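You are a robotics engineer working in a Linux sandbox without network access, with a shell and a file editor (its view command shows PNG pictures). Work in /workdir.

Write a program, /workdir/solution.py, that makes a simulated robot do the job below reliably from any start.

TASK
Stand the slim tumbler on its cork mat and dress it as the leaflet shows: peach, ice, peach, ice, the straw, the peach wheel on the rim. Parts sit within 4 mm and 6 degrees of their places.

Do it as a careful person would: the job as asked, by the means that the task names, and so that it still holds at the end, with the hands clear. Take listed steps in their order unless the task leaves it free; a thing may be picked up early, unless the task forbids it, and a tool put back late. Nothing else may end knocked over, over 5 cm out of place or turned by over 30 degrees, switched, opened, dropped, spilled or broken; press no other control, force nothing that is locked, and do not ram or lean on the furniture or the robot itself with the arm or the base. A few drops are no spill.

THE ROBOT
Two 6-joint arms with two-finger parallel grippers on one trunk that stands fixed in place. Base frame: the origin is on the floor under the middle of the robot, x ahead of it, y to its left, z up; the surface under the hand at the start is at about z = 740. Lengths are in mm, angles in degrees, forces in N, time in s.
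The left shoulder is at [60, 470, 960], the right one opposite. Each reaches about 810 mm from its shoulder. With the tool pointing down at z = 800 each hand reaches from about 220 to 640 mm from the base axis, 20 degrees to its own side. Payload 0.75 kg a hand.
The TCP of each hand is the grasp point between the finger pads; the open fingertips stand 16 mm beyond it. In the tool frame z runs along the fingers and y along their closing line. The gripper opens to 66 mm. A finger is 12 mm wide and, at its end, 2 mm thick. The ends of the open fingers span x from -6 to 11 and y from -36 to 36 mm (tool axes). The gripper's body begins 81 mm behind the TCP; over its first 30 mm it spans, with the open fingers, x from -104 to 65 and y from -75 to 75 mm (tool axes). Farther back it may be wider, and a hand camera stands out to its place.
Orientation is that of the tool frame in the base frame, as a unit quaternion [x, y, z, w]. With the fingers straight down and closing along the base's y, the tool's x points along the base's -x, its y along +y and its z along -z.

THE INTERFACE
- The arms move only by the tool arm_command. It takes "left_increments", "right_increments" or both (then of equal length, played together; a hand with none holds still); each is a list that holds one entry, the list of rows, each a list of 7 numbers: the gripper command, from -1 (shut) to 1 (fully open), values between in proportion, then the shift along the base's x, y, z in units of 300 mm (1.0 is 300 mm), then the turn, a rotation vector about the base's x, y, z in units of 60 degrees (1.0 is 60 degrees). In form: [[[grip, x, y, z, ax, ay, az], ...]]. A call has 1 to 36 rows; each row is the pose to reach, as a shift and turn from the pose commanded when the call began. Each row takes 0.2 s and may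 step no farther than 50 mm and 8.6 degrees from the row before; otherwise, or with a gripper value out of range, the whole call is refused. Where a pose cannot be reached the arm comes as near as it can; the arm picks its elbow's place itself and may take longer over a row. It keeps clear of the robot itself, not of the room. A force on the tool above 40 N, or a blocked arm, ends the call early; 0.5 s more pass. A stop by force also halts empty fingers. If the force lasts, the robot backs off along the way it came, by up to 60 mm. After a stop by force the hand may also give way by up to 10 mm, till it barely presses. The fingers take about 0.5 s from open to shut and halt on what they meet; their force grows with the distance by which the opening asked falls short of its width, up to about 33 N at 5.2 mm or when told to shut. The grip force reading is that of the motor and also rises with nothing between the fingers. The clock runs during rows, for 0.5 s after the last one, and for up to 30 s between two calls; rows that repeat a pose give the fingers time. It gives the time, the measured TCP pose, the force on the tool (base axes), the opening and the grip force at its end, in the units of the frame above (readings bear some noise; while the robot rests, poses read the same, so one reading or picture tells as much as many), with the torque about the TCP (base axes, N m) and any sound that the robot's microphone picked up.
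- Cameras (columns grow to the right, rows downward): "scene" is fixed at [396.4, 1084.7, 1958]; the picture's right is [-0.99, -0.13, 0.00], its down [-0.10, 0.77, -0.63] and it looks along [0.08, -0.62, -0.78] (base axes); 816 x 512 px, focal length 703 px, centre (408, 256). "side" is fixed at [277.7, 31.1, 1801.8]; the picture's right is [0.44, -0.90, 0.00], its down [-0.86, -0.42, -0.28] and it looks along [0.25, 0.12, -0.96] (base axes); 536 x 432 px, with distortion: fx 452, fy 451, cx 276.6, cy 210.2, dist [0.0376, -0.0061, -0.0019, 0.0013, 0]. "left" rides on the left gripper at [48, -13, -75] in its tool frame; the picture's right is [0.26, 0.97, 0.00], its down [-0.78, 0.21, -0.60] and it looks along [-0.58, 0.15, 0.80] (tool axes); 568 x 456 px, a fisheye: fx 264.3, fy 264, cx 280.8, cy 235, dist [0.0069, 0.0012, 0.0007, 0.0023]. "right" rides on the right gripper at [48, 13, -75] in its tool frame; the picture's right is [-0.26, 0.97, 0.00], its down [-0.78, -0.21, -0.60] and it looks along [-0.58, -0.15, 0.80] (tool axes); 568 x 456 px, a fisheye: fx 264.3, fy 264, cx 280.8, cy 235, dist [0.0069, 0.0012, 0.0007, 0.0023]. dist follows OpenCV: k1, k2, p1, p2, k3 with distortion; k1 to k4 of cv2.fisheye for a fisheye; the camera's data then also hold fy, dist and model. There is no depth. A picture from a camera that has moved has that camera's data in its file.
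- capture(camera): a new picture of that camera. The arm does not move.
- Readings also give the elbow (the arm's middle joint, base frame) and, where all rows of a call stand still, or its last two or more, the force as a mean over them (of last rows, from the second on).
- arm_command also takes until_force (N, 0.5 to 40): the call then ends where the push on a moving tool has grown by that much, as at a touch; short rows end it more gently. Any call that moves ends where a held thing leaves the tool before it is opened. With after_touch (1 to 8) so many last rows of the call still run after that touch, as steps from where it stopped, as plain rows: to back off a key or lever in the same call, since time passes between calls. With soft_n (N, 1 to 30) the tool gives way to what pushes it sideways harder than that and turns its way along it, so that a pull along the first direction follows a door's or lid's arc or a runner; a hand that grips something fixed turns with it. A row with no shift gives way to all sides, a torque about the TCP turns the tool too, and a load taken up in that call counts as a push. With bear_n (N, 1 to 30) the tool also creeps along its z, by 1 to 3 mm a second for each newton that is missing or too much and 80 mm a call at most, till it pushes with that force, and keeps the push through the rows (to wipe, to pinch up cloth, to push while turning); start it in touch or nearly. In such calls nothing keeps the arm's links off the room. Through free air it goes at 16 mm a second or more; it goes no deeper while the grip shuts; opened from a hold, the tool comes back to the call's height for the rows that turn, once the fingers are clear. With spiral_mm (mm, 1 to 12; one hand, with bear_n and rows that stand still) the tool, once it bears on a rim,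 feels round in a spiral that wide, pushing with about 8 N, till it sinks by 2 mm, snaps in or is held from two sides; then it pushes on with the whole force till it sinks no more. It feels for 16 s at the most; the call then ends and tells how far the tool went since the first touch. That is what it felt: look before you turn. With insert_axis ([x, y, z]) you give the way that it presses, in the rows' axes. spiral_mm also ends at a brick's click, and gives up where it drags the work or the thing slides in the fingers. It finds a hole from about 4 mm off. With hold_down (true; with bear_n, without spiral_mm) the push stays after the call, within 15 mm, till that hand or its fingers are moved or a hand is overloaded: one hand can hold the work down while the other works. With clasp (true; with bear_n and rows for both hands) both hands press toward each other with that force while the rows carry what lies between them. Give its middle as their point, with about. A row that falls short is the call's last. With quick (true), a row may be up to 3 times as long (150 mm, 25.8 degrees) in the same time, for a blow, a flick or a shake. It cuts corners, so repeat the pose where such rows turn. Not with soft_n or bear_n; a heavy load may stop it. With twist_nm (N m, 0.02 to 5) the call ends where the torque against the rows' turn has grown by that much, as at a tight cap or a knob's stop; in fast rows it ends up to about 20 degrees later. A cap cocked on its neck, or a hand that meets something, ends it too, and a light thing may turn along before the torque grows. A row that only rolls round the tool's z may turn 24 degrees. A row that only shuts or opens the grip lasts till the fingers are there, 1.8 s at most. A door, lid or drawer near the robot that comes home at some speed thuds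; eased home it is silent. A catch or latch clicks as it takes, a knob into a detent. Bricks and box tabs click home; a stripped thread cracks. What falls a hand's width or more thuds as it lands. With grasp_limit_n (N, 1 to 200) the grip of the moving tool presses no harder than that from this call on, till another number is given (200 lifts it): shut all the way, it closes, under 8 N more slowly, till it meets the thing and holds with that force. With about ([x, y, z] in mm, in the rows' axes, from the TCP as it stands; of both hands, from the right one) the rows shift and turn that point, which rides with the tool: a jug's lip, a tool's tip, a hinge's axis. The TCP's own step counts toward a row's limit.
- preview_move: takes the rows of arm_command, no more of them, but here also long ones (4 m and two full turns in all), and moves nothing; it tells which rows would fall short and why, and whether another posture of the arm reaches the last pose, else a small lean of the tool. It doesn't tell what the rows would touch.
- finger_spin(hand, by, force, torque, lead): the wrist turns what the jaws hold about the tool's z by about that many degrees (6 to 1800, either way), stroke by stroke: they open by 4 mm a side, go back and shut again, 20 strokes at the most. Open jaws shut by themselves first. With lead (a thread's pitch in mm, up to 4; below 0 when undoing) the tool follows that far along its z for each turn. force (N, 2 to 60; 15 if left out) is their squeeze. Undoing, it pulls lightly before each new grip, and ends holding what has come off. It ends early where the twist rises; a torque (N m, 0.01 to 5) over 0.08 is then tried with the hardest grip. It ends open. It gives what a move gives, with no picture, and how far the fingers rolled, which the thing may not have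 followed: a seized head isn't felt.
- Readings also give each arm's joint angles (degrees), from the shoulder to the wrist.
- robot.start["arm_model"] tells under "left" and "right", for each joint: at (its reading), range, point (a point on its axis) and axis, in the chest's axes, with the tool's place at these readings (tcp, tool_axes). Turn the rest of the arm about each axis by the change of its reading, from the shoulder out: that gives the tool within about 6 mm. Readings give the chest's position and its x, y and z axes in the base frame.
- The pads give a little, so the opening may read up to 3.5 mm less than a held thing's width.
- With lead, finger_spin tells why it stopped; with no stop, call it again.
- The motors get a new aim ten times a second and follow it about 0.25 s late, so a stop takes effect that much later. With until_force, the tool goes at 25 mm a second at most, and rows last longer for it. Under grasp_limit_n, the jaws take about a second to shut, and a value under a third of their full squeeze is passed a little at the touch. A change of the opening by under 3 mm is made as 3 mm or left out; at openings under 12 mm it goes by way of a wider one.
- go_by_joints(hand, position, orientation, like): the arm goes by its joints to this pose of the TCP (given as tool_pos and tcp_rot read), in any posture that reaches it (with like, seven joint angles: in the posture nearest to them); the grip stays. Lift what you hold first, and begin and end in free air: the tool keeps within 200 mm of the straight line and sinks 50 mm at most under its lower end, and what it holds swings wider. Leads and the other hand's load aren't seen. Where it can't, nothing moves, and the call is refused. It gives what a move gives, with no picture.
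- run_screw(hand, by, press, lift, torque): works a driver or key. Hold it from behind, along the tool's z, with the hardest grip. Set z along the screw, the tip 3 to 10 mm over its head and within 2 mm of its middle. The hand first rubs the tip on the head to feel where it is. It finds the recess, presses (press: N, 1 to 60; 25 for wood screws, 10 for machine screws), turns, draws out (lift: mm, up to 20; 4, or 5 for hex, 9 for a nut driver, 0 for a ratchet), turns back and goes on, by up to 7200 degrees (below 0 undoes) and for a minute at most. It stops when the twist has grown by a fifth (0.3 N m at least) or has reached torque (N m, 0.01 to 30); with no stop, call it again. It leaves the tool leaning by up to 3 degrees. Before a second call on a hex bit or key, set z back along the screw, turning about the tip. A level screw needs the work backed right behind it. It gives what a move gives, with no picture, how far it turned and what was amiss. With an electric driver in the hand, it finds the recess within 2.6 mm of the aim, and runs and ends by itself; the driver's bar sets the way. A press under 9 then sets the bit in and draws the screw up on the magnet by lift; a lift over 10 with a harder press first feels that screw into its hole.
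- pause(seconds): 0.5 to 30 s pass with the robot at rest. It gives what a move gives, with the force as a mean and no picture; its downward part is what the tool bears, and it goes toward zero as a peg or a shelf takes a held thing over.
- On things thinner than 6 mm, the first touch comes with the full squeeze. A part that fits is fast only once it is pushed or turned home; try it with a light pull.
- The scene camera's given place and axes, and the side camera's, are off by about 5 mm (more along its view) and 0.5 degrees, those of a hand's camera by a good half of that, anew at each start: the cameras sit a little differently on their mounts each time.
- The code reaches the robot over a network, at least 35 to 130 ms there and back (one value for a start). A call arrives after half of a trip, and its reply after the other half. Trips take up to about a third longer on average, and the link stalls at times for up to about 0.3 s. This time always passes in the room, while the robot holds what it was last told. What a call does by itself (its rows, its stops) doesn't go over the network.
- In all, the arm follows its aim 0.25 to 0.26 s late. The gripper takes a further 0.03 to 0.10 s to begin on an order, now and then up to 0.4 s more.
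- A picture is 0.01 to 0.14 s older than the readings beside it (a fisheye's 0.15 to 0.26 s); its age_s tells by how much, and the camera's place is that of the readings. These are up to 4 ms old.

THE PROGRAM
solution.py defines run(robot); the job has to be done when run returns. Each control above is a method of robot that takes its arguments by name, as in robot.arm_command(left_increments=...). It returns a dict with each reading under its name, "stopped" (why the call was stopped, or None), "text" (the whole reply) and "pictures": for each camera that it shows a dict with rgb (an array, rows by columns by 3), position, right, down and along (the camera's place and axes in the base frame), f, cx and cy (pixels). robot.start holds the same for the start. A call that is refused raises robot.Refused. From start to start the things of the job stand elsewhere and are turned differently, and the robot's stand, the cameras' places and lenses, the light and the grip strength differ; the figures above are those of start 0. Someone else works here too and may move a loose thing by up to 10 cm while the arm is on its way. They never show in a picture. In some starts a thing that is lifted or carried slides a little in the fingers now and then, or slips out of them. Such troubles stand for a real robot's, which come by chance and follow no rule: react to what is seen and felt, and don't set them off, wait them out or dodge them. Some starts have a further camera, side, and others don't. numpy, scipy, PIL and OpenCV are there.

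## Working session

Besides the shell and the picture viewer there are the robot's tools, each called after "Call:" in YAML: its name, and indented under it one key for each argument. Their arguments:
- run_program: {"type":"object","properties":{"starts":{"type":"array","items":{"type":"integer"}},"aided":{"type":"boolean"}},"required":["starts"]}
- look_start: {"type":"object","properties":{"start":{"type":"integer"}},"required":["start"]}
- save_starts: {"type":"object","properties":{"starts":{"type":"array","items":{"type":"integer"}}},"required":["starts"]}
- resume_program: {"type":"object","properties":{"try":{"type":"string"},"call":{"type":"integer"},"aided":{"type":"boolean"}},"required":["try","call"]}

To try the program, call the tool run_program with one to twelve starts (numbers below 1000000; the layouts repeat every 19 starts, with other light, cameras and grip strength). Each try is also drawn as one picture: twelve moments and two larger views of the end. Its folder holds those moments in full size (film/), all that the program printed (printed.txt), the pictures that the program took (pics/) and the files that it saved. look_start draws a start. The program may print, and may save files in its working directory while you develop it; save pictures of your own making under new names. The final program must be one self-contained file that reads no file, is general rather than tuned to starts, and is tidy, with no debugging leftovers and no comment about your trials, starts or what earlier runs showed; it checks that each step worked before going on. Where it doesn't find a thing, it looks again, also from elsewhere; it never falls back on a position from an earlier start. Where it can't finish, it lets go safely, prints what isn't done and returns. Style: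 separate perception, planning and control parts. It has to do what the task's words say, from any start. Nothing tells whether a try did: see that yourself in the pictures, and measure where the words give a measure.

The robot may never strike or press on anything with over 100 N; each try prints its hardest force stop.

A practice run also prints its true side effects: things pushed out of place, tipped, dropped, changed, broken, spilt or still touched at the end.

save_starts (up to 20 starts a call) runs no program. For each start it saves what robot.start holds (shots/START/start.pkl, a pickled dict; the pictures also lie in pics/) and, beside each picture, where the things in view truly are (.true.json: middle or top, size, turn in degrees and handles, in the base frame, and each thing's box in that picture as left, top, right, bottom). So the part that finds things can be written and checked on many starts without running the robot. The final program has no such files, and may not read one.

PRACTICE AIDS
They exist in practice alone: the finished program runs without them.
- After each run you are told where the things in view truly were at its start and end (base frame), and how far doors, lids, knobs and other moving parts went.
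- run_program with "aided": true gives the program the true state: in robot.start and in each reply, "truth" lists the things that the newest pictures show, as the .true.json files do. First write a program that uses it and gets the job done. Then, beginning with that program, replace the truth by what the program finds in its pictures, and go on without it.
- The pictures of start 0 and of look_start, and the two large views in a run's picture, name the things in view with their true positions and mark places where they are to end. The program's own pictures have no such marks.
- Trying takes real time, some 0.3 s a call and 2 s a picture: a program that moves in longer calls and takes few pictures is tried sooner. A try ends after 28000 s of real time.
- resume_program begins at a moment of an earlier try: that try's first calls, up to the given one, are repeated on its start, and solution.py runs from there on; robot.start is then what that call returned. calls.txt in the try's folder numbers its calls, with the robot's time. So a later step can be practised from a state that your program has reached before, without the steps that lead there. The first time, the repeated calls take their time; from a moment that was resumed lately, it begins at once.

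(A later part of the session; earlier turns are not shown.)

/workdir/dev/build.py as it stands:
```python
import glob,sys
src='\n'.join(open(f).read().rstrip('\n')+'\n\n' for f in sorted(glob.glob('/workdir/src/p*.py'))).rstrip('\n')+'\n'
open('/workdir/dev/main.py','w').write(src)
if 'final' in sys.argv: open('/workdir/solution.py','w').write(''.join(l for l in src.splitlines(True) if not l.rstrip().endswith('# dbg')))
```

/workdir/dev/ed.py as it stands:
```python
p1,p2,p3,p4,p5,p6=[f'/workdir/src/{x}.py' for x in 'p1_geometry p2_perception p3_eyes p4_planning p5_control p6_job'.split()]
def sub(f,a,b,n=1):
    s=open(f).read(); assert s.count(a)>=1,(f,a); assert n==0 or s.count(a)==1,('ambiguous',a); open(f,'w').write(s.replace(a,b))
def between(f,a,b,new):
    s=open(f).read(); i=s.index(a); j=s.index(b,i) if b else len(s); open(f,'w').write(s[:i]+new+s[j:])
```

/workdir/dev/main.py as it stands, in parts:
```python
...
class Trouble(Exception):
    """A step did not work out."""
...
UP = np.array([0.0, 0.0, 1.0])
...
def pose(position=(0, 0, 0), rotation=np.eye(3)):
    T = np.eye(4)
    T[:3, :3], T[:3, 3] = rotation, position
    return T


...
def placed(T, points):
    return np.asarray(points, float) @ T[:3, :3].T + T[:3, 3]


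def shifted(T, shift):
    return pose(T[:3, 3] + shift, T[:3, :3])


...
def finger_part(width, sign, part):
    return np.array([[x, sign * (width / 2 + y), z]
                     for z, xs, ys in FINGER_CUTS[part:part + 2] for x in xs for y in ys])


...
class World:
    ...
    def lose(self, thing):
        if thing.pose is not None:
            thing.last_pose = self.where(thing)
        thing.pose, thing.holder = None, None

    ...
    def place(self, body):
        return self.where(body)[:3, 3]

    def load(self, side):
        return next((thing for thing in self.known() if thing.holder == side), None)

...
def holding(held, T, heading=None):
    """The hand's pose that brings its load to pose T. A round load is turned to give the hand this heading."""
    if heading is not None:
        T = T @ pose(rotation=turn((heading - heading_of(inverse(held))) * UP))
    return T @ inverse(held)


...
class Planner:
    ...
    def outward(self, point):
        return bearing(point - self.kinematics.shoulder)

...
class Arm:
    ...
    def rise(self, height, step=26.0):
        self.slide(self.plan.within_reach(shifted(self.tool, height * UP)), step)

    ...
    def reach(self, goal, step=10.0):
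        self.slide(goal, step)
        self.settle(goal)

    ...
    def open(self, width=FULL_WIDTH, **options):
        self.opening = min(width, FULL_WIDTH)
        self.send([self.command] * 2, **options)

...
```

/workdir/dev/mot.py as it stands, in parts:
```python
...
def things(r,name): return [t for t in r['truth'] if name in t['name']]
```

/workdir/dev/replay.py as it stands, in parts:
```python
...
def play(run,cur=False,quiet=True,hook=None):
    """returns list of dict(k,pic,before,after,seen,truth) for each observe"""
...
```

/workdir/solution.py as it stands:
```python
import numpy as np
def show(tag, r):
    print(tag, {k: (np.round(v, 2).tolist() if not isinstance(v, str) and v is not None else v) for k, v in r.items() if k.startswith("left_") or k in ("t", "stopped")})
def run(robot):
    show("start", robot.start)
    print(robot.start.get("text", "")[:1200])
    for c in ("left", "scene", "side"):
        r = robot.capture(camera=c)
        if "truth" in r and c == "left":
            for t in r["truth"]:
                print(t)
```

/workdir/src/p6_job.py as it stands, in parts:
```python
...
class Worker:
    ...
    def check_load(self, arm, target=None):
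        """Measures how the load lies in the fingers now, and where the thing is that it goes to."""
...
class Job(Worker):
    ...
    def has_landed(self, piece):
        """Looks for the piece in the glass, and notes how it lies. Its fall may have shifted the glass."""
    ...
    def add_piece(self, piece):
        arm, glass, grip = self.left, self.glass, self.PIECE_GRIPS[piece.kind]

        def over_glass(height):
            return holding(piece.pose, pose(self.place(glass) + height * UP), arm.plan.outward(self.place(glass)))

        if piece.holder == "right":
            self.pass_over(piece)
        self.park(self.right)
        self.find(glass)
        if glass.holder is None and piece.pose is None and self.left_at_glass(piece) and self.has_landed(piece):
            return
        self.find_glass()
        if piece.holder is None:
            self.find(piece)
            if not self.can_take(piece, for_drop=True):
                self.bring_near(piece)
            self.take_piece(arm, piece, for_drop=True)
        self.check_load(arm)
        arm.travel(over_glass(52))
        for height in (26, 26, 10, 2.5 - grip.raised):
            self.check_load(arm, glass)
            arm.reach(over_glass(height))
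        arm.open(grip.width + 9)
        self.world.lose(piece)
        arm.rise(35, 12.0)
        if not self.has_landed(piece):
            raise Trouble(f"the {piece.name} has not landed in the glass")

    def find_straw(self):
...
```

View /workdir/tmp/a.png

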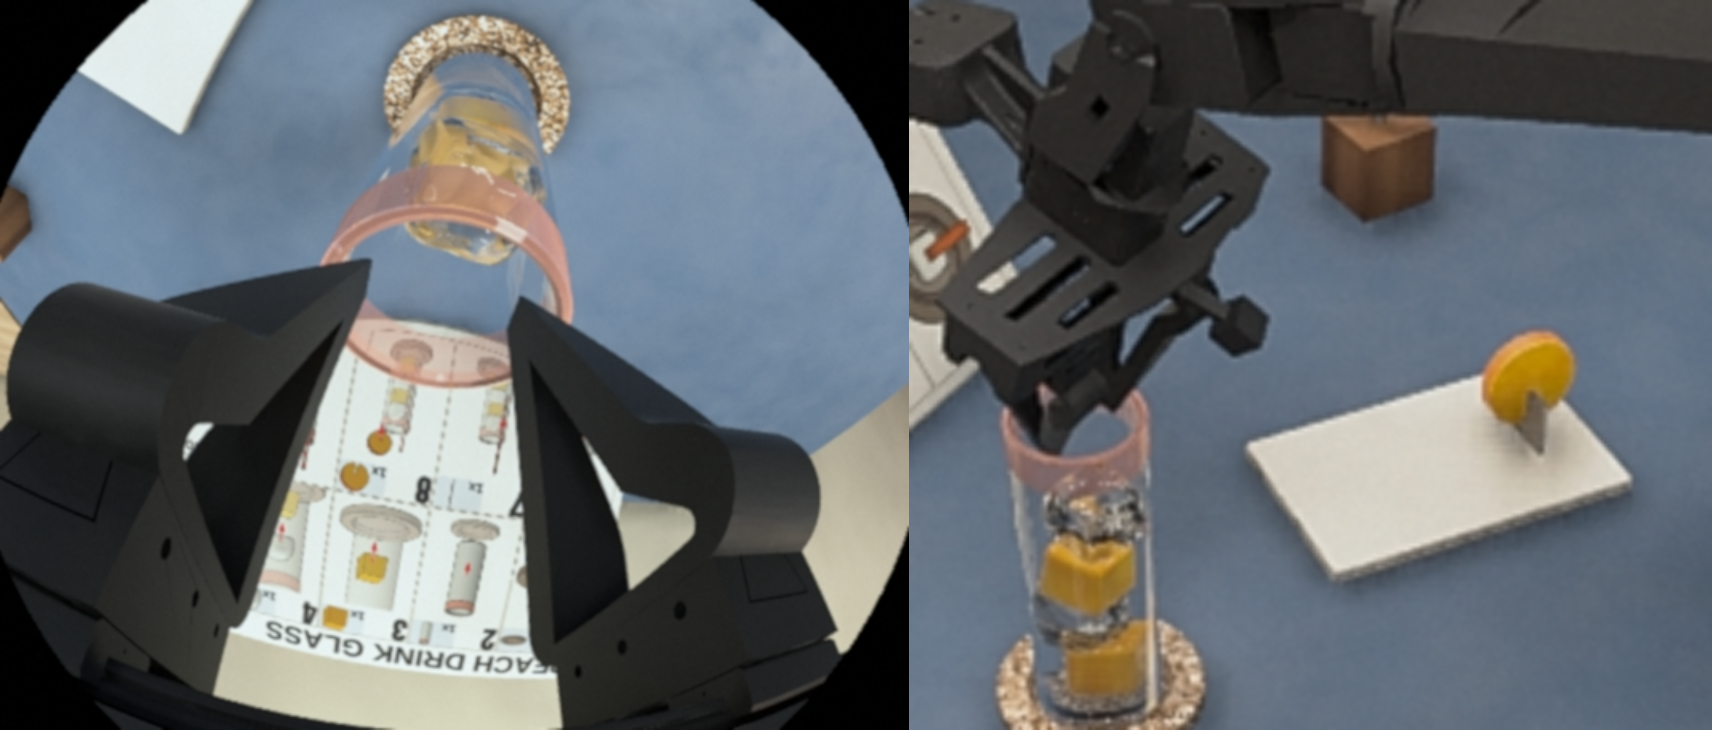

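```bash
cd /workdir && cp dev/final_096.py solution.py; cat dev/stub.py | head -70; cat dev/replay.py | head -60; ls runs/*/log.pkl | wc -l; ls runs/*/log.pkl | tail -30 | tr '\n' ' '; sed -n 45,75p src/p2_perception.py
```

```text
import sys; sys.path.insert(0,'/workdir/dev')
import harness
def run(robot): harness.run(robot,harness.with_states)
"""replay.py RUN [cur] : replays a run; import and use play(run) for snapshots"""
import sys; sys.path.insert(0,'/workdir/dev')
import importlib.util, pickle, copy, glob, numpy as np, traceback
class End(BaseException): pass
class Robot:
    class Refused(Exception): pass
    def __init__(s,start,log): s.start,s.log,s.k=start,log,0; s.truth=start.get('truth')
    def __getattr__(s,name):
        def call(**kw):
            if s.k>=len(s.log): raise End
            n,k0,rep=s.log[s.k]
            while name=='capture' and n!='capture':
                if not isinstance(rep,tuple): s.world.read(rep); s.last=rep
                s.k+=1
                if s.k>=len(s.log): raise End
                n,k0,rep=s.log[s.k]
            if name!='capture' and n=='capture': return dict(s.last,stopped=None)
            if k0.get('camera')!=kw.get('camera'): print('DIVERGED at',s.k,n,name); raise End
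            if name!='capture': s.last=rep
            s.k+=1
            if isinstance(rep,tuple): raise s.Refused(rep[1])
            if name=='capture': s.truth=rep.get('truth')
            return rep
        return call
def folder(run):
    a=str(run).split('/'); return glob.glob(f'/workdir/runs/{int(a[0]):03d}_'+(f'start{a[1]}' if len(a)>1 else '*'))[0]
def load(run,cur=False):
    d=folder(run)
    if cur: import main as m
    else:
        sp=importlib.util.spec_from_file_location('main',d+'/main_used.py'); m=importlib.util.module_from_spec(sp); sys.modules['main']=m; sp.loader.exec_module(m)
    return m,pickle.load(open(d+'/log.pkl','rb'))
def play(run,cur=False,quiet=True,hook=None):
    """returns list of dict(k,pic,before,after,seen,truth) for each observe"""
    m,(st,log)=load(run,cur); r=Robot(st,log); S=[]
    m.print=(lambda *a,**k:None) if quiet else (lambda *a,**k:print(f'[{r.k}]',*a,**k))
    orig=m.World.observe
    def cp(w): return copy.deepcopy(w,{id(t.kind):t.kind for t in w.things.values()})
    def obs(w,pic,things,*a,**kw):
        b=cp(w); seen=orig(w,pic,things,*a,**kw); p=copy.copy(pic); p.channels={}
        S.append(dict(k=r.k,pic=p,before=b,after=cp(w),seen={t.name:v for t,v in seen.items()},truth=r.truth))
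        return seen
    m.World.observe=obs; init=m.World.__init__
    def ini(w,*a): init(w,*a); r.world=w
    m.World.__init__=ini
    if hook: hook(m,r)
    try:
        import os,harness
        ns={}; src=open(folder(run)+'/solution.py').read(); ls=harness.load_state
        def ls2(*a): j=ls(*a); r.world=j.world; r.last=st; return j
        if 'def entry(' in src:
            exec(src,ns); harness.load_state=ls2; ns['print']=m.print
            try: ns['entry'](r)
            finally: harness.load_state=ls
        elif '.stage(' in src:
            hr,ss=harness.run,harness.save_state; harness.run=lambda robot,entry:entry(robot); harness.save_state=lambda *a:None; r.log_=r.log
            try: exec(src,ns); ns['run'](r)
            finally: harness.run,harness.save_state=hr,ss
        elif os.path.exists(folder(run)+'/resume.txt'):
            path,first,last=eval(open(folder(run)+'/resume.txt').read()); job=harness.load_state(m,r,path); r.world=job.world; r.last=st
186
runs/082_start61/log.pkl runs/083_start61/log.pkl runs/083_start9/log.pkl runs/085_start75/log.pkl runs/086_start75/log.pkl runs/087_start18/log.pkl runs/088_start18/log.pkl runs/089_start18/log.pkl runs/090_start18/log.pkl runs/091_start18/log.pkl runs/092_start1/log.pkl runs/092_start12/log.pkl runs/092_start14/log.pkl runs/092_start27/log.pkl runs/092_start4/log.pkl runs/092_start6/log.pkl runs/093_start6/log.pkl runs/094_start13/log.pkl runs/094_start16/log.pkl runs/094_start17/log.pkl runs/094_start2/log.pkl runs/094_start27/log.pkl runs/094_start3/log.pkl runs/094_start5/log.pkl runs/094_start9/log.pkl runs/095_start10/log.pkl runs/095_start11/log.pkl runs/095_start15/log.pkl runs/095_start7/log.pkl runs/095_start8/log.pkl WHEEL = Kind(np.vstack([ring(WHEEL_RADIUS, s * WHEEL_THICKNESS / 2)[:,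 [0, 2, 1]] for s in (-1, 1)]),
             "yellow", 70, 36, 180, 17, True)
STRAW = Kind(np.vstack([ring(STRAW_RADIUS, s * STRAW_LENGTH / 2, 12) for s in (-1, 1)]), "pink", 55, 101, 0, 3, True,
             share=0.5, bulk=np.vstack([ring(STRAW_RADIUS, z * STRAW_LENGTH, 4) for z in np.linspace(-0.5, 0.5, 39)]))
STRAW_END = replace(STRAW, shape=np.vstack([ring(STRAW_RADIUS, STRAW_LENGTH / 2 - z, 12) for z in (0, 65)]))

PAD = np.array([3.0, 0.0, 12.0])    # where the fingers touch what they hold, in the tool frame
# Cuts through a finger in the tool frame: z, then the spans of x and of y beyond half the opening.
FINGER_CUTS = [(16.35, (-1.94, 7.95), (0.0, 1.7)), (-14, (-12.7, 14.05), (2.9, 14.9)),
               (-36, (-21, 22), (4.5, 27)), (-62, (-30, 31), (3, 44)), (-82, (-30, 31), (3, 44))]


def finger_part(width, sign, part):
    return np.array([[x, sign * (width / 2 + y), z]
                     for z, xs, ys in FINGER_CUTS[part:part + 2] for x in xs for y in ys])


# ======================================================================================
# Perception: pictures
# ======================================================================================

class Picture:
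    """One picture with its lens, its colours balanced on the blue table."""
    TABLE_COLOUR = np.array([125.0, 143.0, 163.0], np.float32)
    FISHEYE_FIELD = 63.0

    def __init__(self, camera, data):
        self.camera, self.data = camera, data
        self.fisheye = data.get("model") == "fisheye"
        self.pose = pose(data["position"], from_axes([data["right"], data["down"], data["along"]]))
        self.rgb = cv2.GaussianBlur(np.asarray(data["rgb"], np.float32), (0, 0), 0.6)
```

```bash
cd /workdir && cat > dev/relw.py <<'E'
import pickle,glob,sys,numpy as np
from scipy.spatial.transform import Rotation as R
out={42.0:[],36.5:[]}
for f in sorted(glob.glob('/workdir/runs/0[6-9]*/log.pkl')):
    try: st,log=pickle.load(open(f,'rb'))
    except Exception as e: print(f,e); continue
    prev=None
    for k,(n,kw,rep) in enumerate(log):
        if n!='arm_command' or isinstance(rep,tuple) or 'left_increments' not in kw: continue
        rows=kw['left_increments'][0]; op=round((rows[0][0]+1)*33,1)
        if op in out and prev==0 and len(rows)==2:
            p=np.array(rep['left_tool_pos']); M=R.from_quat(rep['left_tcp_rot']).as_matrix()
            tip=min((p+M@[x,y,16.35])[2] for x in(-1.94,7.95) for y in(-21,21))
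            out[op].append((f.split('/')[-2],k,rep['left_grip_width'],round(tip-905,1)))
        prev=op
for op,v in out.items():
    w=np.array([x[2] for x in v]); t=np.array([x[3] for x in v])
    print(op,len(v),'width',np.percentile(w,[0,2,10,50,100]),'tip(read)',np.percentile(t,[0,5,25,50,75,100]))
    print(sorted(v,key=lambda x:x[2])[:8])
E
timeout 550 python dev/relw.py
```

```text
42.0 125 width [32.8   36.496 39.4   41.7   42.6  ] tip(read) [-11.8   -8.06  -5.4   -3.5   -1.6    2.7 ]
[('068_start3', 125, 32.8, np.float64(-6.3)), ('061_start28', 283, 35.0, np.float64(-11.8)), ('060_start28', 211, 36.4, np.float64(-11.1)), ('069_start9', 191, 36.6, np.float64(-9.6)), ('068_start9', 184, 36.8, np.float64(-8.9)), ('070_start11', 184, 37.0, np.float64(-9.6)), ('062_start20', 228, 38.2, np.float64(-6.4)), ('094_start27', 181, 38.4, np.float64(-2.5))]
36.5 131 width [35.8 36.  36.1 36.6 37.2] tip(read) [-7.9  -6.35 -5.1  -3.4  -1.4   5.7 ]
[('095_start8', 151, 35.8, np.float64(-3.6)), ('060_start28', 171, 36.0, np.float64(-4.6)), ('065_start37', 138, 36.0, np.float64(2.1)), ('069_start0', 153, 36.0, np.float64(-6.3)), ('069_start14', 170, 36.0, np.float64(-4.5)), ('092_start4', 281, 36.0, np.float64(-3.5)), ('094_start17', 134, 36.0, np.float64(-3.7)), ('094_start17', 322, 36.0, np.float64(-4.7))]
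```

```bash
cd /workdir/dev && cat > relw2.py <<'E'
import sys
from replay import *
run=sys.argv[1]
def hook(m,r):
    op=m.Arm.open
    def o(self,width=66.0,**kw):
        was=self.opening; load=self.world.load(self.side)
        T=self.tool; rim=self.world.place(self.world.things['glass']) if self.world.things['glass'].pose is not None else None
        op(self,width,**kw)
        if was==0 and width in (42,36.5) and load is not None:
            tips=np.vstack([m.finger_part(width,s,0) for s in (-1,1)])
            print(run,load.name,'asked',width,'got',round(self.width,1),'model tips-rim',round(m.placed(T,tips)[:,2].min()-rim[2],1),'piece in hand',(load.pose[:3,3]-m.PAD).round(1),flush=True)
    m.Arm.open=o
play(run,hook=hook)
E
nproc; for r in 69/9 70/11 94/27 68/9 68/3 62/20 94/17 69/0; do (timeout 500 python relw2.py $r 2>&1 | tail -6) & done; wait
```

```text
2
68/9 peach 1 asked 36.5 got 36.3 model tips-rim -2.3 piece in hand [0.5 0.1 3.1]
68/9 ice 1 asked 42.0 got 41.6 model tips-rim -1.0 piece in hand [0.8 0.2 0. ]
68/9 peach 2 asked 36.5 got 36.8 model tips-rim -4.9 piece in hand [-2.3  0.1  2.5]
68/9 ice 2 asked 42.0 got 36.8 model tips-rim -6.1 piece in hand [-1.5  0.7 -2.7]
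68/3 peach 1 asked 36.5 got 36.4 model tips-rim -4.8 piece in hand [-1.2 -0.1  2.5]
68/3 ice 1 asked 42.0 got 32.8 model tips-rim -7.1 piece in hand [-5.1  0.  -3.6]
68/3 peach 2 asked 36.5 got 36.7 model tips-rim -1.5 piece in hand [ 0.9 -0.4  4.3]
68/3 ice 2 asked 42.0 got 41.8 model tips-rim -0.4 piece in hand [0.8 0.2 0.6]
69/9 peach 1 asked 36.5 got 36.3 model tips-rim -1.1 piece in hand [0.4 0.1 4.3]
69/9 ice 1 asked 42.0 got 41.4 model tips-rim -2.8 piece in hand [-0.4  0.3 -1.7]
69/9 peach 2 asked 36.5 got 36.8 model tips-rim -4.0 piece in hand [-1.5  0.1  3.3]
69/9 ice 2 asked 42.0 got 36.6 model tips-rim -6.3 piece in hand [-1.9  1.  -2.4]
94/27 peach 1 asked 36.5 got 36.3 model tips-rim 2.0 piece in hand [ 3.8 -0.2  6.9]
94/27 ice 1 asked 42.0 got 38.4 model tips-rim -7.0 piece in hand [-2.6  0.5 -2.3]
94/27 peach 2 asked 36.5 got 36.0 model tips-rim -1.0 piece in hand [3.1 0.3 4.7]
94/27 ice 2 asked 42.0 got 41.5 model tips-rim -2.6 piece in hand [-4.3  0.4  0.1]
94/17 peach 1 asked 36.5 got 36.0 model tips-rim -3.3 piece in hand [-0.7  0.1  2.4]
94/17 ice 1 asked 42.0 got 41.6 model tips-rim -1.6 piece in hand [ 0.7 -0.1  0.5]
94/17 peach 2 asked 36.5 got 36.0 model tips-rim -4.4 piece in hand [ 1.  -0.8  2.8]
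94/17 ice 2 asked 42.0 got 42.3 model tips-rim -0.6 piece in hand [-0.5  0.5  0. ]
62/20 peach 1 asked 36.5 got 36.6 model tips-rim -3.5 piece in hand [ 0.6 -0.1  3.9]
62/20 ice 1 asked 42.0 got 41.5 model tips-rim -3.8 piece in hand [-0.1  0.1 -1.7]
62/20 peach 2 asked 36.5 got 36.4 model tips-rim -4.8 piece in hand [ 0.5 -0.5  1.7]
62/20 ice 2 asked 42.0 got 38.2 model tips-rim -6.7 piece in hand [-2.7 -0.5 -3.8]
69/0 peach 1 asked 36.5 got 36.6 model tips-rim -2.1 piece in hand [ 0.8 -0.1  3.4]
69/0 ice 1 asked 42.0 got 40.5 model tips-rim -6.1 piece in hand [-2.8  0.2 -2.8]
69/0 peach 2 asked 36.5 got 36.0 model tips-rim -4.2 piece in hand [-0.3 -0.4  0.9]
69/0 ice 2 asked 42.0 got 41.4 model tips-rim -6.3 piece in hand [-1.8 -0.5 -3.3]
70/11 peach 1 asked 36.5 got 37.0 model tips-rim -3.9 piece in hand [-1.6 -0.6  2.7]
70/11 ice 1 asked 42.0 got 42.2 model tips-rim -4.1 piece in hand [-2.1 -0.2 -0.9]
70/11 peach 2 asked 36.5 got 36.6 model tips-rim -4.3 piece in hand [-0.3 -0.6  2.1]
70/11 ice 2 asked 42.0 got 37.0 model tips-rim -8.7 piece in hand [-5.8 -0.5 -4.6]
```

```bash
cd /workdir && python - <<'E'
import sys; sys.path.insert(0,'dev')
from ed import *
sub(p6,'''        def over_glass(height):
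            return holding(piece.pose, pose(self.place(glass) + height * UP), arm.plan.outward(self.place(glass)))

        if piece.holder == "right":''','''        def over_glass(height):
            """The piece's middle is this high over the rim, or higher, so that the fingertips stay outside."""
            rim = self.place(glass)
            T = holding(piece.pose, pose(rim + height * UP), arm.plan.outward(rim))
            fingers = placed(T, np.vstack([finger_part(grip.opening, sign, 0) for sign in (-1, 1)]))
            return shifted(T, max(rim[2] - fingers[:, 2].min(), 0) * UP)

        if piece.holder == "right":''')
sub(p6,'''        for height in (26, 26, 10, 2.5 - grip.raised):
            self.check_load(arm, glass)
            arm.reach(over_glass(height))
        arm.open(grip.width + 9)
        self.world.lose(piece)
        arm.rise(35, 12.0)
        if not self.has_landed(piece):
            raise Trouble(f"the {piece.name} has not landed in the glass")
''','''        for height in (26, 26, 11, 0):
            self.check_load(arm, glass)
            arm.reach(over_glass(height))
        self.release_piece(piece)
        if not self.has_landed(piece):
            raise Trouble(f"the {piece.name} has not landed in the glass")

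    def release_piece(self, piece):
        """Lets a piece fall into the glass. Fingers that spread against its wall would lift it, so they go up first."""
        arm, opening = self.left, self.PIECE_GRIPS[piece.kind].width + 9
        for _ in range(4):
            arm.open(opening)
            print("released", piece.name, opening, arm.width)  # dbg
            if arm.width > opening - 2:
                break
            arm.open(arm.width - 5)
            arm.rise(5, 3.0)
        self.world.lose(piece)
        arm.rise(35, 12.0)
''')
E
python dev/build.py; grep -n "raised" src/*.py; sed -n '/def find_straw/,$p' src/p6_job.py
```

```text
src/p6_job.py:14:    def raised(self):
src/p6_job.py:342:        pads, faces, options = T[:3, 3] + grip.raised * UP, bearing(T[:3, 0]) + np.arange(0, 360, 90), []
    def find_straw(self):
        stand = self.things["stand"]
        self.park(self.left)
        self.find(stand)
        self.view(self.right, self.place(stand), 220, 30, 30)   # a single view tells too little of this arm's errors
        self.find(self.straw)

    def fetch_straw(self):
        arm, straw = self.right, self.straw

        def choose():
            T = self.where(straw)
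            heading = arm.plan.outward(T[:3, 3]) - bearing(T[:3, 0])
            options = [(abs(swing - 30) / 10 + abs(lean - 70) / 5, T @ hand_at(0 * UP, heading + swing, lean))
                       for swing in range(-45, 61, 15) for lean in (60, 70)]
            return arm.plan.choose(options, 40, [straw], rise=110)

        self.find_straw()
        self.take(arm, straw, choose, self.STRAW_GRIP)
        for _ in range(3):
            arm.slide(shifted(arm.tool, 24 * self.where(straw)[:3, 2]), 8.0)
            self.check_load(arm)

    def hand_over(self):
        giver, taker, straw = self.right, self.left, self.straw
        meeting = pose((420, 0, 930), turn(25 * direction(190)))
        giver.travel(holding(straw.pose, meeting, 90))
        self.check_load(giver)
        self.world.loosen(straw.span, [6, 6, 6, 1, 1, 1])      # the two arms may disagree

        def choose():
            T = self.where(straw)
            facing = heading_of(inverse(T) @ giver.tool) + 180
            return T @ hand_at((STRAW_LENGTH / 2 - self.STRAW_GRIP.depth) * UP, facing, 29)

        self.take(taker, straw, choose, self.STRAW_GRIP)
        giver.open(30)
        giver.slide(giver.tool @ pose((0, 0, -50)), 14.0)
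        giver.opening = FULL_WIDTH
        self.park(giver)

    def straw_depth(self):
        """How deep the straw's tip is in the glass; zero if it is outside."""
        tip = placed(self.where(self.straw), [STRAW_TIP])
        return (self.place(self.glass)[2] - tip[0, 2]) * self.world.inside("glass", tip)[0]

    def sink_straw(self, side):
        """Slides the straw down along the wall till it stops."""
        arm, straw, glass = self.left, self.straw, self.glass
        out = direction(side)

        def upright(depth):
            centre = self.place(glass) + 18 * out + (STRAW_LENGTH / 2 - depth) * UP
            return holding(straw.pose, pose(centre), arm.plan.outward(centre))

        self.check_load(arm)
        arm.travel(upright(-25))
        for depth in (-8, -8, 8):
            self.check_load(arm, glass)
            arm.reach(upright(depth), 7.0)
        entry = shifted(upright(0), 2.5 * out - self.place(glass))
        room = placed(entry, PAD)[2] - 14
        start, slid = straw.pose, 0.0
        for depth in [*np.arange(9, min(GLASS_DEPTH + 4, room), 11.5), min(GLASS_DEPTH + 4, room)]:
            goal = shifted(entry, self.place(glass) - depth * UP)
            goal = swung(goal, placed(goal, PAD), (1.8 + depth / 60) * np.cross(out, UP))
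            arm.slide(goal, 6.0, rest=1)
            arm.settle(goal, across=1.5, down=5.0, angle=1.0, tries=2)
            self.check_load(arm)
            before, slid = slid, placed(inverse(start), PAD)[2] - placed(inverse(straw.pose), PAD)[2]
            print("  straw", depth, round(self.straw_depth(), 1), "slid", round(slid, 1), round(straw.fit.support, 2))  # dbg
            if slid - before > 3 or slid > 7:
                break
        if self.straw_depth() < GLASS_DEPTH - 20:
            self.obstacles.append((ring(4, 0) + GLASS_BORE * out, 0.0))
            arm.rise(depth + 20, 10.0)
            raise Trouble("a piece is in the straw's way")

    def stand_straw(self, side):
        """Stands the held straw upright at the wall on this side, and lets go.

        It can swivel between the pads. So they close along the wall, and lean its tip against it
        to straighten it, before they take it in to its place.
        """
        arm, straw, glass = self.left, self.straw, self.glass
        out = direction(side)

        def upright(heading, play, height):
            tip = self.place(glass) + (GLASS_BORE - STRAW_RADIUS - play) * out + (height - GLASS_DEPTH) * UP
            goal = holding(centred(straw.pose, STRAW), pose(tip - STRAW_TIP), heading)
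            pads, swivel = placed(goal, PAD), goal[:3, 1]
            goal = swung(goal, pads, 1.5 * np.sign(np.cross(out, UP) @ swivel) * swivel)
            return shifted(goal, max(self.place(glass)[2] + 10 - pads[2], 0) * UP)

        options = [(max(abs(wrapped(heading - side, 180)) - 25, 0) / 5 + abs(swing) / 30,
                    upright(heading, 2, 3), heading)
                   for swing in range(-60, 61, 10) for heading in [heading_of(arm.tool) + swing]]
        lifted, heading = arm.plan.choose(options, 14, [glass], rise=35)
        print("stand", round(side), round(wrapped(heading - side, 180)), round(wrapped(heading - heading_of(arm.tool))))  # dbg
        arm.slide(lifted, 6.0)
        self.check_load(arm, glass)
        goal = upright(heading, 0.5, 4)
        for shift in (0, -2 * out, -2 * out - 6 * UP):
            arm.slide(shifted(goal, shift), 3.0)
            arm.settle(shifted(goal, shift), across=0.5, down=1.5, angle=0.5, tries=4)
        self.check_load(arm)
        self.release_straw()

    def release_straw(self):
        arm, straw = self.left, self.straw
        arm.open(14)
        self.world.lose(straw)
        arm.rise(35, 8.0)
        arm.open()

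    def straw_in_glass(self):
        """Looks for the straw in the glass from over the far side. A second look from aside shows all its lean."""
        straw = self.straw
        self.world.lose(straw)
        far = bearing(self.place(self.glass) - straw.last_pose[:3, 3])
        self.look_into_glass(20 * direction(far))
        if self.eyes.spot_straw_in_glass(straw):
            self.look_into_glass(20 * direction(far + 100))
            print("lean", round(angle_between(straw.pose[:3, 2], UP), 1), round(straw.fit.support, 2))  # dbg
        return straw.pose is not None

    def straw_lean(self):
        if not self.straw_in_glass():
            raise Trouble("the straw does not show in the glass")
        return angle_between(self.straw.pose[:3, 2], UP)

    def right_straw(self):
        """Stands the straw up again till it stays so. The tip is moved in turns toward where it fell."""
        arm, straw = self.left, self.straw

        def choose():
            T = self.where(straw)
            heading, top = arm.plan.outward(T[:3, 3]) - bearing(T[:3, 0]), STRAW_LENGTH / 2 - self.STRAW_GRIP.depth
            options = [(abs(swing) / 10, T @ hand_at(top * UP, heading + swing, 29)) for swing in (0, -20, 20)]
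            return arm.plan.choose(options, 40, [straw], rise=30)

        for allowed, height in zip((2.2, 2.2, 2.2, 2.5, 3.5, 4.5, 4.5, 4.5), itertools.cycle((30, 60, 0, 90))):
            if self.straw_lean() < allowed:
                arm.wait(20)
                if self.straw_lean() < allowed:
                    return
            side = bearing(placed(straw.pose, STRAW_TIP + height * UP) - self.place(self.glass))
            with suppress(Trouble):
                self.take(arm, straw, choose, self.STRAW_GRIP)
                self.stand_straw(side)
            if arm.opening < 15:
                self.release_straw()

    def add_straw(self):
        straw = self.straw
        self.find_glass()
        if not (self.left_at_glass(straw) and self.straw_in_glass()):
            if straw.holder is None:
                self.fetch_straw()
            if straw.holder == "right":
                self.hand_over()
            side = straw_gap(self.obstacles, self.left.plan.outward(self.place(self.glass)))
            if self.straw_depth() < GLASS_DEPTH - 20:
                self.sink_straw(side)
            self.stand_straw(side)
        self.right_straw()
        self.done.add(straw)

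    def wheel_is_seated(self):
        T = self.where(self.wheel)
        offset = T[:3, 3] - self.place(self.glass)
        error = length([length(offset[:2]) - RIM_RADIUS, offset[2] - WHEEL_RADIUS + WHEEL_SLIT])
        askew = angle_between(np.cross(offset, UP), T[:3, 1])
        if error < 20: print("wheel seat", round(length(offset[:2]), 1), round(offset[2], 1), round(wrapped(bearing(T[:3, 0]) - bearing(offset), 180), 1), round(min(askew, 180 - askew), 1))  # dbg
        return error < 3.5 and min(askew, 180 - askew) < 5.5

    def offside(self, point):
        """How far round the rim a point is from the side opposite the straw."""
        middle = self.place(self.glass)
        return abs(wrapped(bearing(point - middle) - bearing(middle - self.place(self.straw))))

    def wheel_is_placed(self):
        """Finds the wheel, and tells whether it sits on the rim as nearly opposite the straw as was in reach."""
        wheel = self.wheel
        if self.straw.pose is None:
            self.straw_lean()
        if wheel.pose is None and self.left_at_glass(wheel):
            self.look_into_glass()
            self.eyes.spot_at(wheel, wheel.last_pose, [4, 4, 4, 3, 3, 6])
        self.find(wheel)
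        print("offside", round(self.offside(self.place(wheel)), 1), self.leeway)  # dbg
        return wheel.holder is None and self.wheel_is_seated() and self.offside(self.place(wheel)) < self.leeway

    def add_wheel(self):
        arm, wheel, glass = self.left, self.wheel, self.glass

        def on_rim(side, height):
            return self.place(glass) + RIM_RADIUS * direction(side) + (WHEEL_RADIUS - WHEEL_SLIT + height) * UP

        def places(held):
            opposite = bearing(self.place(glass) - self.place(self.straw))
            return [(1.5 * abs(side - opposite), holding(held, pose(on_rim(side, 0)), side + flip), side, side + flip)
                    for side, flip in itertools.product(opposite + np.arange(-45, 46, 3), (0, 180))]

        def choose():
            T, options = self.where(wheel), []
            for lean in range(0, 50, 5):
                cost, _ = arm.plan.cheapest(places(inverse(hand_at(12 * UP, 0, lean))), 22, [glass, wheel], rise=45)
                options += [(abs(lean - 22) / 3 + min(cost, 99), T @ hand_at(12 * UP, flip, lean)) for flip in (0, 180)]
            return arm.plan.choose(options, 30, [wheel], rise=40)

        def over_rim(height):
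            return holding(wheel.pose, pose(on_rim(side, height)), heading)

        self.find_glass()
        if self.wheel_is_placed():
            return
        if wheel.holder is None:
            self.take(arm, wheel, choose, self.WHEEL_GRIP)
            arm.rise(40, 8.0)
        self.check_load(arm)
        _, side, heading = arm.plan.choose(places(wheel.pose), 22, [glass], rise=45)
        self.leeway = self.offside(on_rim(side, 0)) + 7
        print("wheel side", round(wrapped(side - arm.plan.outward(self.place(glass)))), round(self.leeway - 7), "lean", round(angle_between(-over_rim(0)[:3, 2], UP)))  # dbg
        arm.travel(over_rim(45))
        for height in (28, 25, 24):
            self.check_load(arm, glass)
            arm.reach(over_rim(height), 5.0)
        for height in (15, 8, 3):
            arm.reach(over_rim(height), 3.0)
            self.world.loosen_along(wheel, 3 * UP)
            self.check_load(arm)
            print("  wheel", height, round(self.place(wheel)[2] - on_rim(side, 0)[2], 1), wheel.pose[:3, 3], round(wheel.fit.visible, 2), round(wheel.fit.support, 2))  # dbg
            if self.place(wheel)[2] > on_rim(side, min(height + 6, WHEEL_SLIT - 2))[2]:
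                arm.rise(25, 8.0)
                raise Trouble("the wheel's slit has not taken the rim")
        arm.reach(over_rim(0), 3.0)
        seated = self.where(wheel)
        arm.open(arm.width + 10)
        self.world.put(wheel, seated, [1.5, 1.5, 1.5, 0.7, 0.7, 2])
        arm.rise(35, 8.0)
        arm.open()
        self.confirm(arm, wheel)
        self.look_into_glass()
        self.confirm(arm, wheel)
        if not self.wheel_is_seated():
            raise Trouble("the wheel does not sit right on the rim")

    def inspect(self):
        """Puts right what has come out of place since its step was done, and tells what stays so."""
        for _ in range(3):
            self.find_glass()
            if self.wheel.holder is None and self.straw_lean() > 4.5:
                self.right_straw()
            if self.wheel_is_placed():
                break
            self.add_wheel()
        if angle_between(self.where(self.straw)[:3, 2], UP) > 6:
            print("Not done: the straw does not stand upright.")
        print("glass offset", self.place(self.glass) - self.seat())  # dbg
        if self.glass_offset() > 4:
            print("Not done: the glass is not in the middle of its mat.")

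    def complete(self, step):
        self.doubts.clear()
        for self.attempt in range(self.TRIES):
            try:
                step()
                return True
            except Trouble as trouble:
                print(f"Trying again, as {trouble}.")
                self.recover()
        return False

    def steps(self):
        pieces = [(name, partial(self.add_piece, self.things[name])) for name in self.PIECES]
        return [("the survey", self.survey), ("the glass on its mat", self.stand_glass), *pieces,
                ("the straw", self.add_straw), ("the wheel", self.add_wheel), ("the last look", self.inspect)]

    def run(self):
        steps = self.steps()
        for index, (title, step) in enumerate(steps):
            if not self.complete(step):
                print("Not done:", ", ".join(title for title, _ in steps[index:]))
                break
        self.withdraw()
        self.eyes.look("scene")  # dbg


def run(robot):
    Job(robot).run()
```

```bash
cd /workdir && cat > dev/pics.py <<'E'
"""pics.py RUNFOLDER FROM TO [cams] [cols] -> tmp/a.png"""
import cv2,glob,sys,numpy as np
a=sys.argv; cams=a[4].split(',') if len(a)>4 else ['left','right']; cols=int(a[5]) if len(a)>5 else 5
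fs=[f for f in sorted(glob.glob(f'/workdir/runs/{a[1]}/pics/*.png')) if int(a[2])<=int(f.split('/')[-1][:3])<=int(a[3]) and any(c in f.split('/')[-1] for c in cams)]
w=1700//cols; ims=[]
for f in fs:
    im=cv2.resize(cv2.imread(f),(w,w*4//5),interpolation=cv2.INTER_AREA); cv2.putText(im,f.split('/')[-1][:-4],(5,20),0,0.6,(0,255,0),2); ims.append(im)
print(len(ims))
while len(ims)%cols: ims.append(np.zeros_like(ims[0]))
cv2.imwrite('/workdir/tmp/a.png',np.vstack([np.hstack(ims[i:i+cols]) for i in range(0,len(ims),cols)]))
E
ls runs/096_start92/pics | grep png | tail -60 | tr '\n' ' '
```

```text
366_left.png 369_left.png 389_left.png 393_left.png 395_left.png 400_left.png 405_left.png 410_left.png 412_left.png 417_left.png 421_left.png 427_left.png 430_left.png 433_left.png 435_left.png 437_left.png 439_left.png 442_left.png 444_left.png 446_left.png 448_left.png 450_left.png 460_left.png 465_left.png 467_left.png 471_left.png 473_left.png 475_left.png 477_left.png 479_left.png 481_left.png 484_left.png 486_left.png 488_left.png 490_left.png 492_left.png 494_left.png 496_left.png 499_left.png 501_left.png 503_left.png 505_left.png 507_left.png 509_left.png 511_left.png 521_left.png 526_left.png 531_left.png 538_left.png 540_left.png 546_left.png 550_left.png 556_left.png 559_left.png 561_left.png 566_left.png 568_left.png 569_left.png 571_left.png 573_left.png 
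```

```bash
cd /workdir && python dev/pics.py 096_start92 473 531 left 5
```

```text
22
```

View /workdir/tmp/a.png

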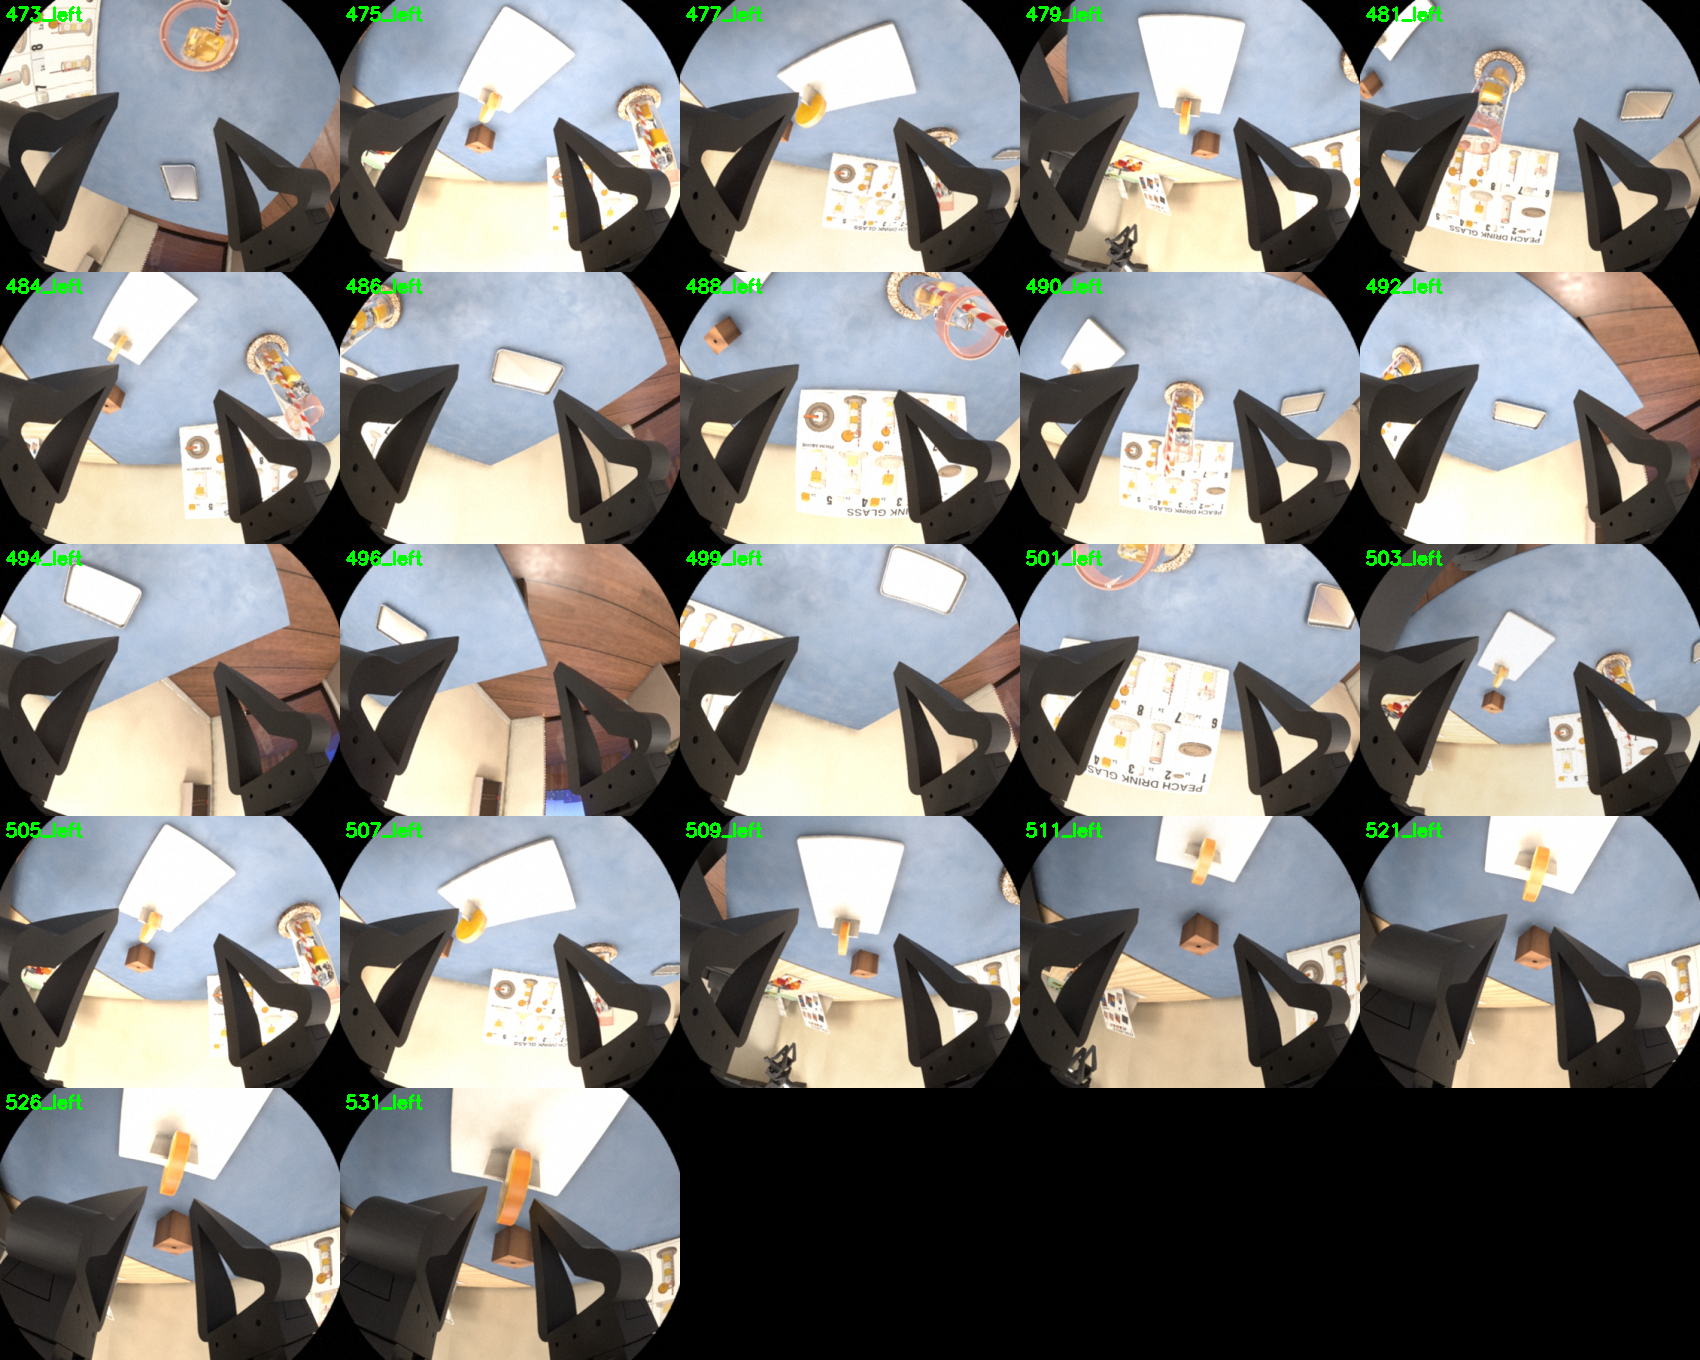

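```bash
cd /workdir && python dev/build.py && cp dev/stub.py solution.py && sed -n 1,107p src/p3_eyes.py
```

```text
class Eyes:
    """Takes pictures and keeps the world up to date with them."""
    SURE = 0.42     # the least score of a find

    def __init__(self, robot, world):
        self.robot, self.world = robot, world
        self.picture, self.calibrated = None, set()
        self.last_inside, self.stripes = None, None

    def capture(self, camera):
        data = self.robot.capture(camera=camera)["pictures"][camera]
        self.picture = self.world.develop(camera, data)
        if camera in SIDES and camera not in self.calibrated and self.world.calibrate_mount(self.picture):
            self.calibrated.add(camera)
        return self.picture

    def look(self, camera, picture=None):
        """Measures the known things in a new picture, the large ones first. Returns which of them it shows."""
        self.picture = picture or self.capture(camera)
        things = [thing for thing in self.world.known()
                  if thing.kind is not ICE or length(self.world.place(thing) - self.picture.eye) < 300]
        seen = defaultdict(lambda: None, self.world.observe(self.picture, things))
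        straw = self.world.things["straw"]
        if straw.holder is not None and camera in SIDES and seen[straw] is not False:
            self.track_straw(straw)
        return seen

    def spot(self, thing, area=WORK_AREA, ground=TABLE):
        """Searches the last picture for a thing and, if it is there, takes it into the world."""
        world, picture, kind = self.world, self.picture, thing.kind
        hidden = world.hidden(picture, thing)
        taken = [world.place(other) for other in world.known() if other.kind.channel == kind.channel]
        for score, T in candidates(picture, kind, ground + kind.height, area, hidden):
            if (score > self.SURE and all(length(T[:2, 3] - place[:2]) > 20 for place in taken)
                    and self.is_real(kind, T[:3, 3], hidden)):
                ray = T[:3, 3] - picture.eye
                T = shifted(T, ray * (world.ground(T[:3, 3]) + kind.height - T[2, 3]) / ray[2])
                tilt = 1.5 if kind is ICE else 0.3
                world.put(thing, T, [25, 25, 0.5, tilt, tilt, 8 if kind.period else 0])
                if world.measure(picture, thing, search=False):
                    return True
                thing.pose = None
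        return False

    def is_real(self, kind, point, hidden):
        """A stray piece has bare table round it, unlike the leaflet's drawings or the grain of the mat."""
        world, picture = self.world, self.picture
        if kind not in (PEACH, ICE) or world.ground(point) != TABLE:
            return True
        bases = np.zeros_like(hidden)
        for base in world.known():
            if base.kind in (MAT, BOARD, PAN):
                picture.cover(bases, placed(base.pose, base.kind.shape), 3)
        uv = picture.pixels(point * [1, 1, 0] + ring(2 * kind.radius, TABLE))
        seen = nearest(hidden | bases | picture.region(point + 1.3 * kind.shape, 2), uv) == 0
        bare = seen & nearest((picture.channel("warm") < 25) & ~picture.clipped, uv)
        print("real?", point, round(seen.mean(), 2), round(bare.mean(), 2))  # dbg
        return bare.mean() > max(0.3, 0.87 * seen.mean()) and not nearest(bases, picture.pixels(point))

    def spot_at(self, thing, T, spreads):
        """Searches the last picture for a thing near a pose."""
        self.world.put(thing, T, spreads)
        if not self.world.measure(self.picture, thing):
            thing.pose = None
        return thing.pose is not None

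    def spot_slid(self, load):
        """Searches the last picture for a held thing that has slid down or swivelled between the pads."""
        world, held = self.world, load.pose
        down = -UP @ world.tool(load.holder)[:3, :3]
        for slide in (0, 12, 24, 36) if load.kind is GLASS else (0,):
            world.put(load, shifted(held, slide * down), np.zeros(6), load.holder)
            world.loosen(load.span, [5, 0.5, 8, 2, 8, 2], load.pose[:3, 3] - PAD)
            if world.measure(self.picture, load):
                print("slid?", load.name, slide, round(load.fit.support, 2), twist_between(held, load.pose))  # dbg
                return True
        print("slid?", load.name, False)  # dbg
        load.pose = held
        return False

    def spot_in_glass(self, piece, depth):
        """Finds the piece that is new in the last picture, which looks down into the glass.

        Returns its pose from the middle of the rim, or None.
        """
        picture, rim, kind = self.picture, self.world.place(self.world.things["glass"]), piece.kind
        marks = ring(GLASS_BORE, -120, 8)
        if self.last_inside is not None:
            earlier, earlier_rim = self.last_inside
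            picture.compare(earlier, rim + marks, earlier_rim + marks)
        if kind is ICE:
            kind = replace(kind, channel="change", level=35)
        hidden = picture.blind | 1 - picture.region(rim + ring(GLASS_BORE - 1, -18), 0)
        score, T = best_turn(picture, kind, rim - depth * UP, [4, 4, 1.5, 6, 6, 8], hidden)
        print("in glass", piece.name, round(score, 2), T is not None and (T[:3, 3] - rim, round(wrapped(bearing(T[:3, 0]), 90))))  # dbg
        if score < (0.12 if piece.kind is ICE else 0.38):
            return None
        region = picture.region(placed(T, kind.shape), 0) > 0
        if self.last_inside is not None and picture.channel("change")[region].mean() < 24:
            return None     # ice over a peach looks like a peach
        self.note_inside()
        return shifted(T, -rim)

    def note_inside(self):
        """Keeps the last picture, which looks down into the glass, to tell a new piece by."""
        self.last_inside = self.picture, self.world.place(self.world.things["glass"])
```

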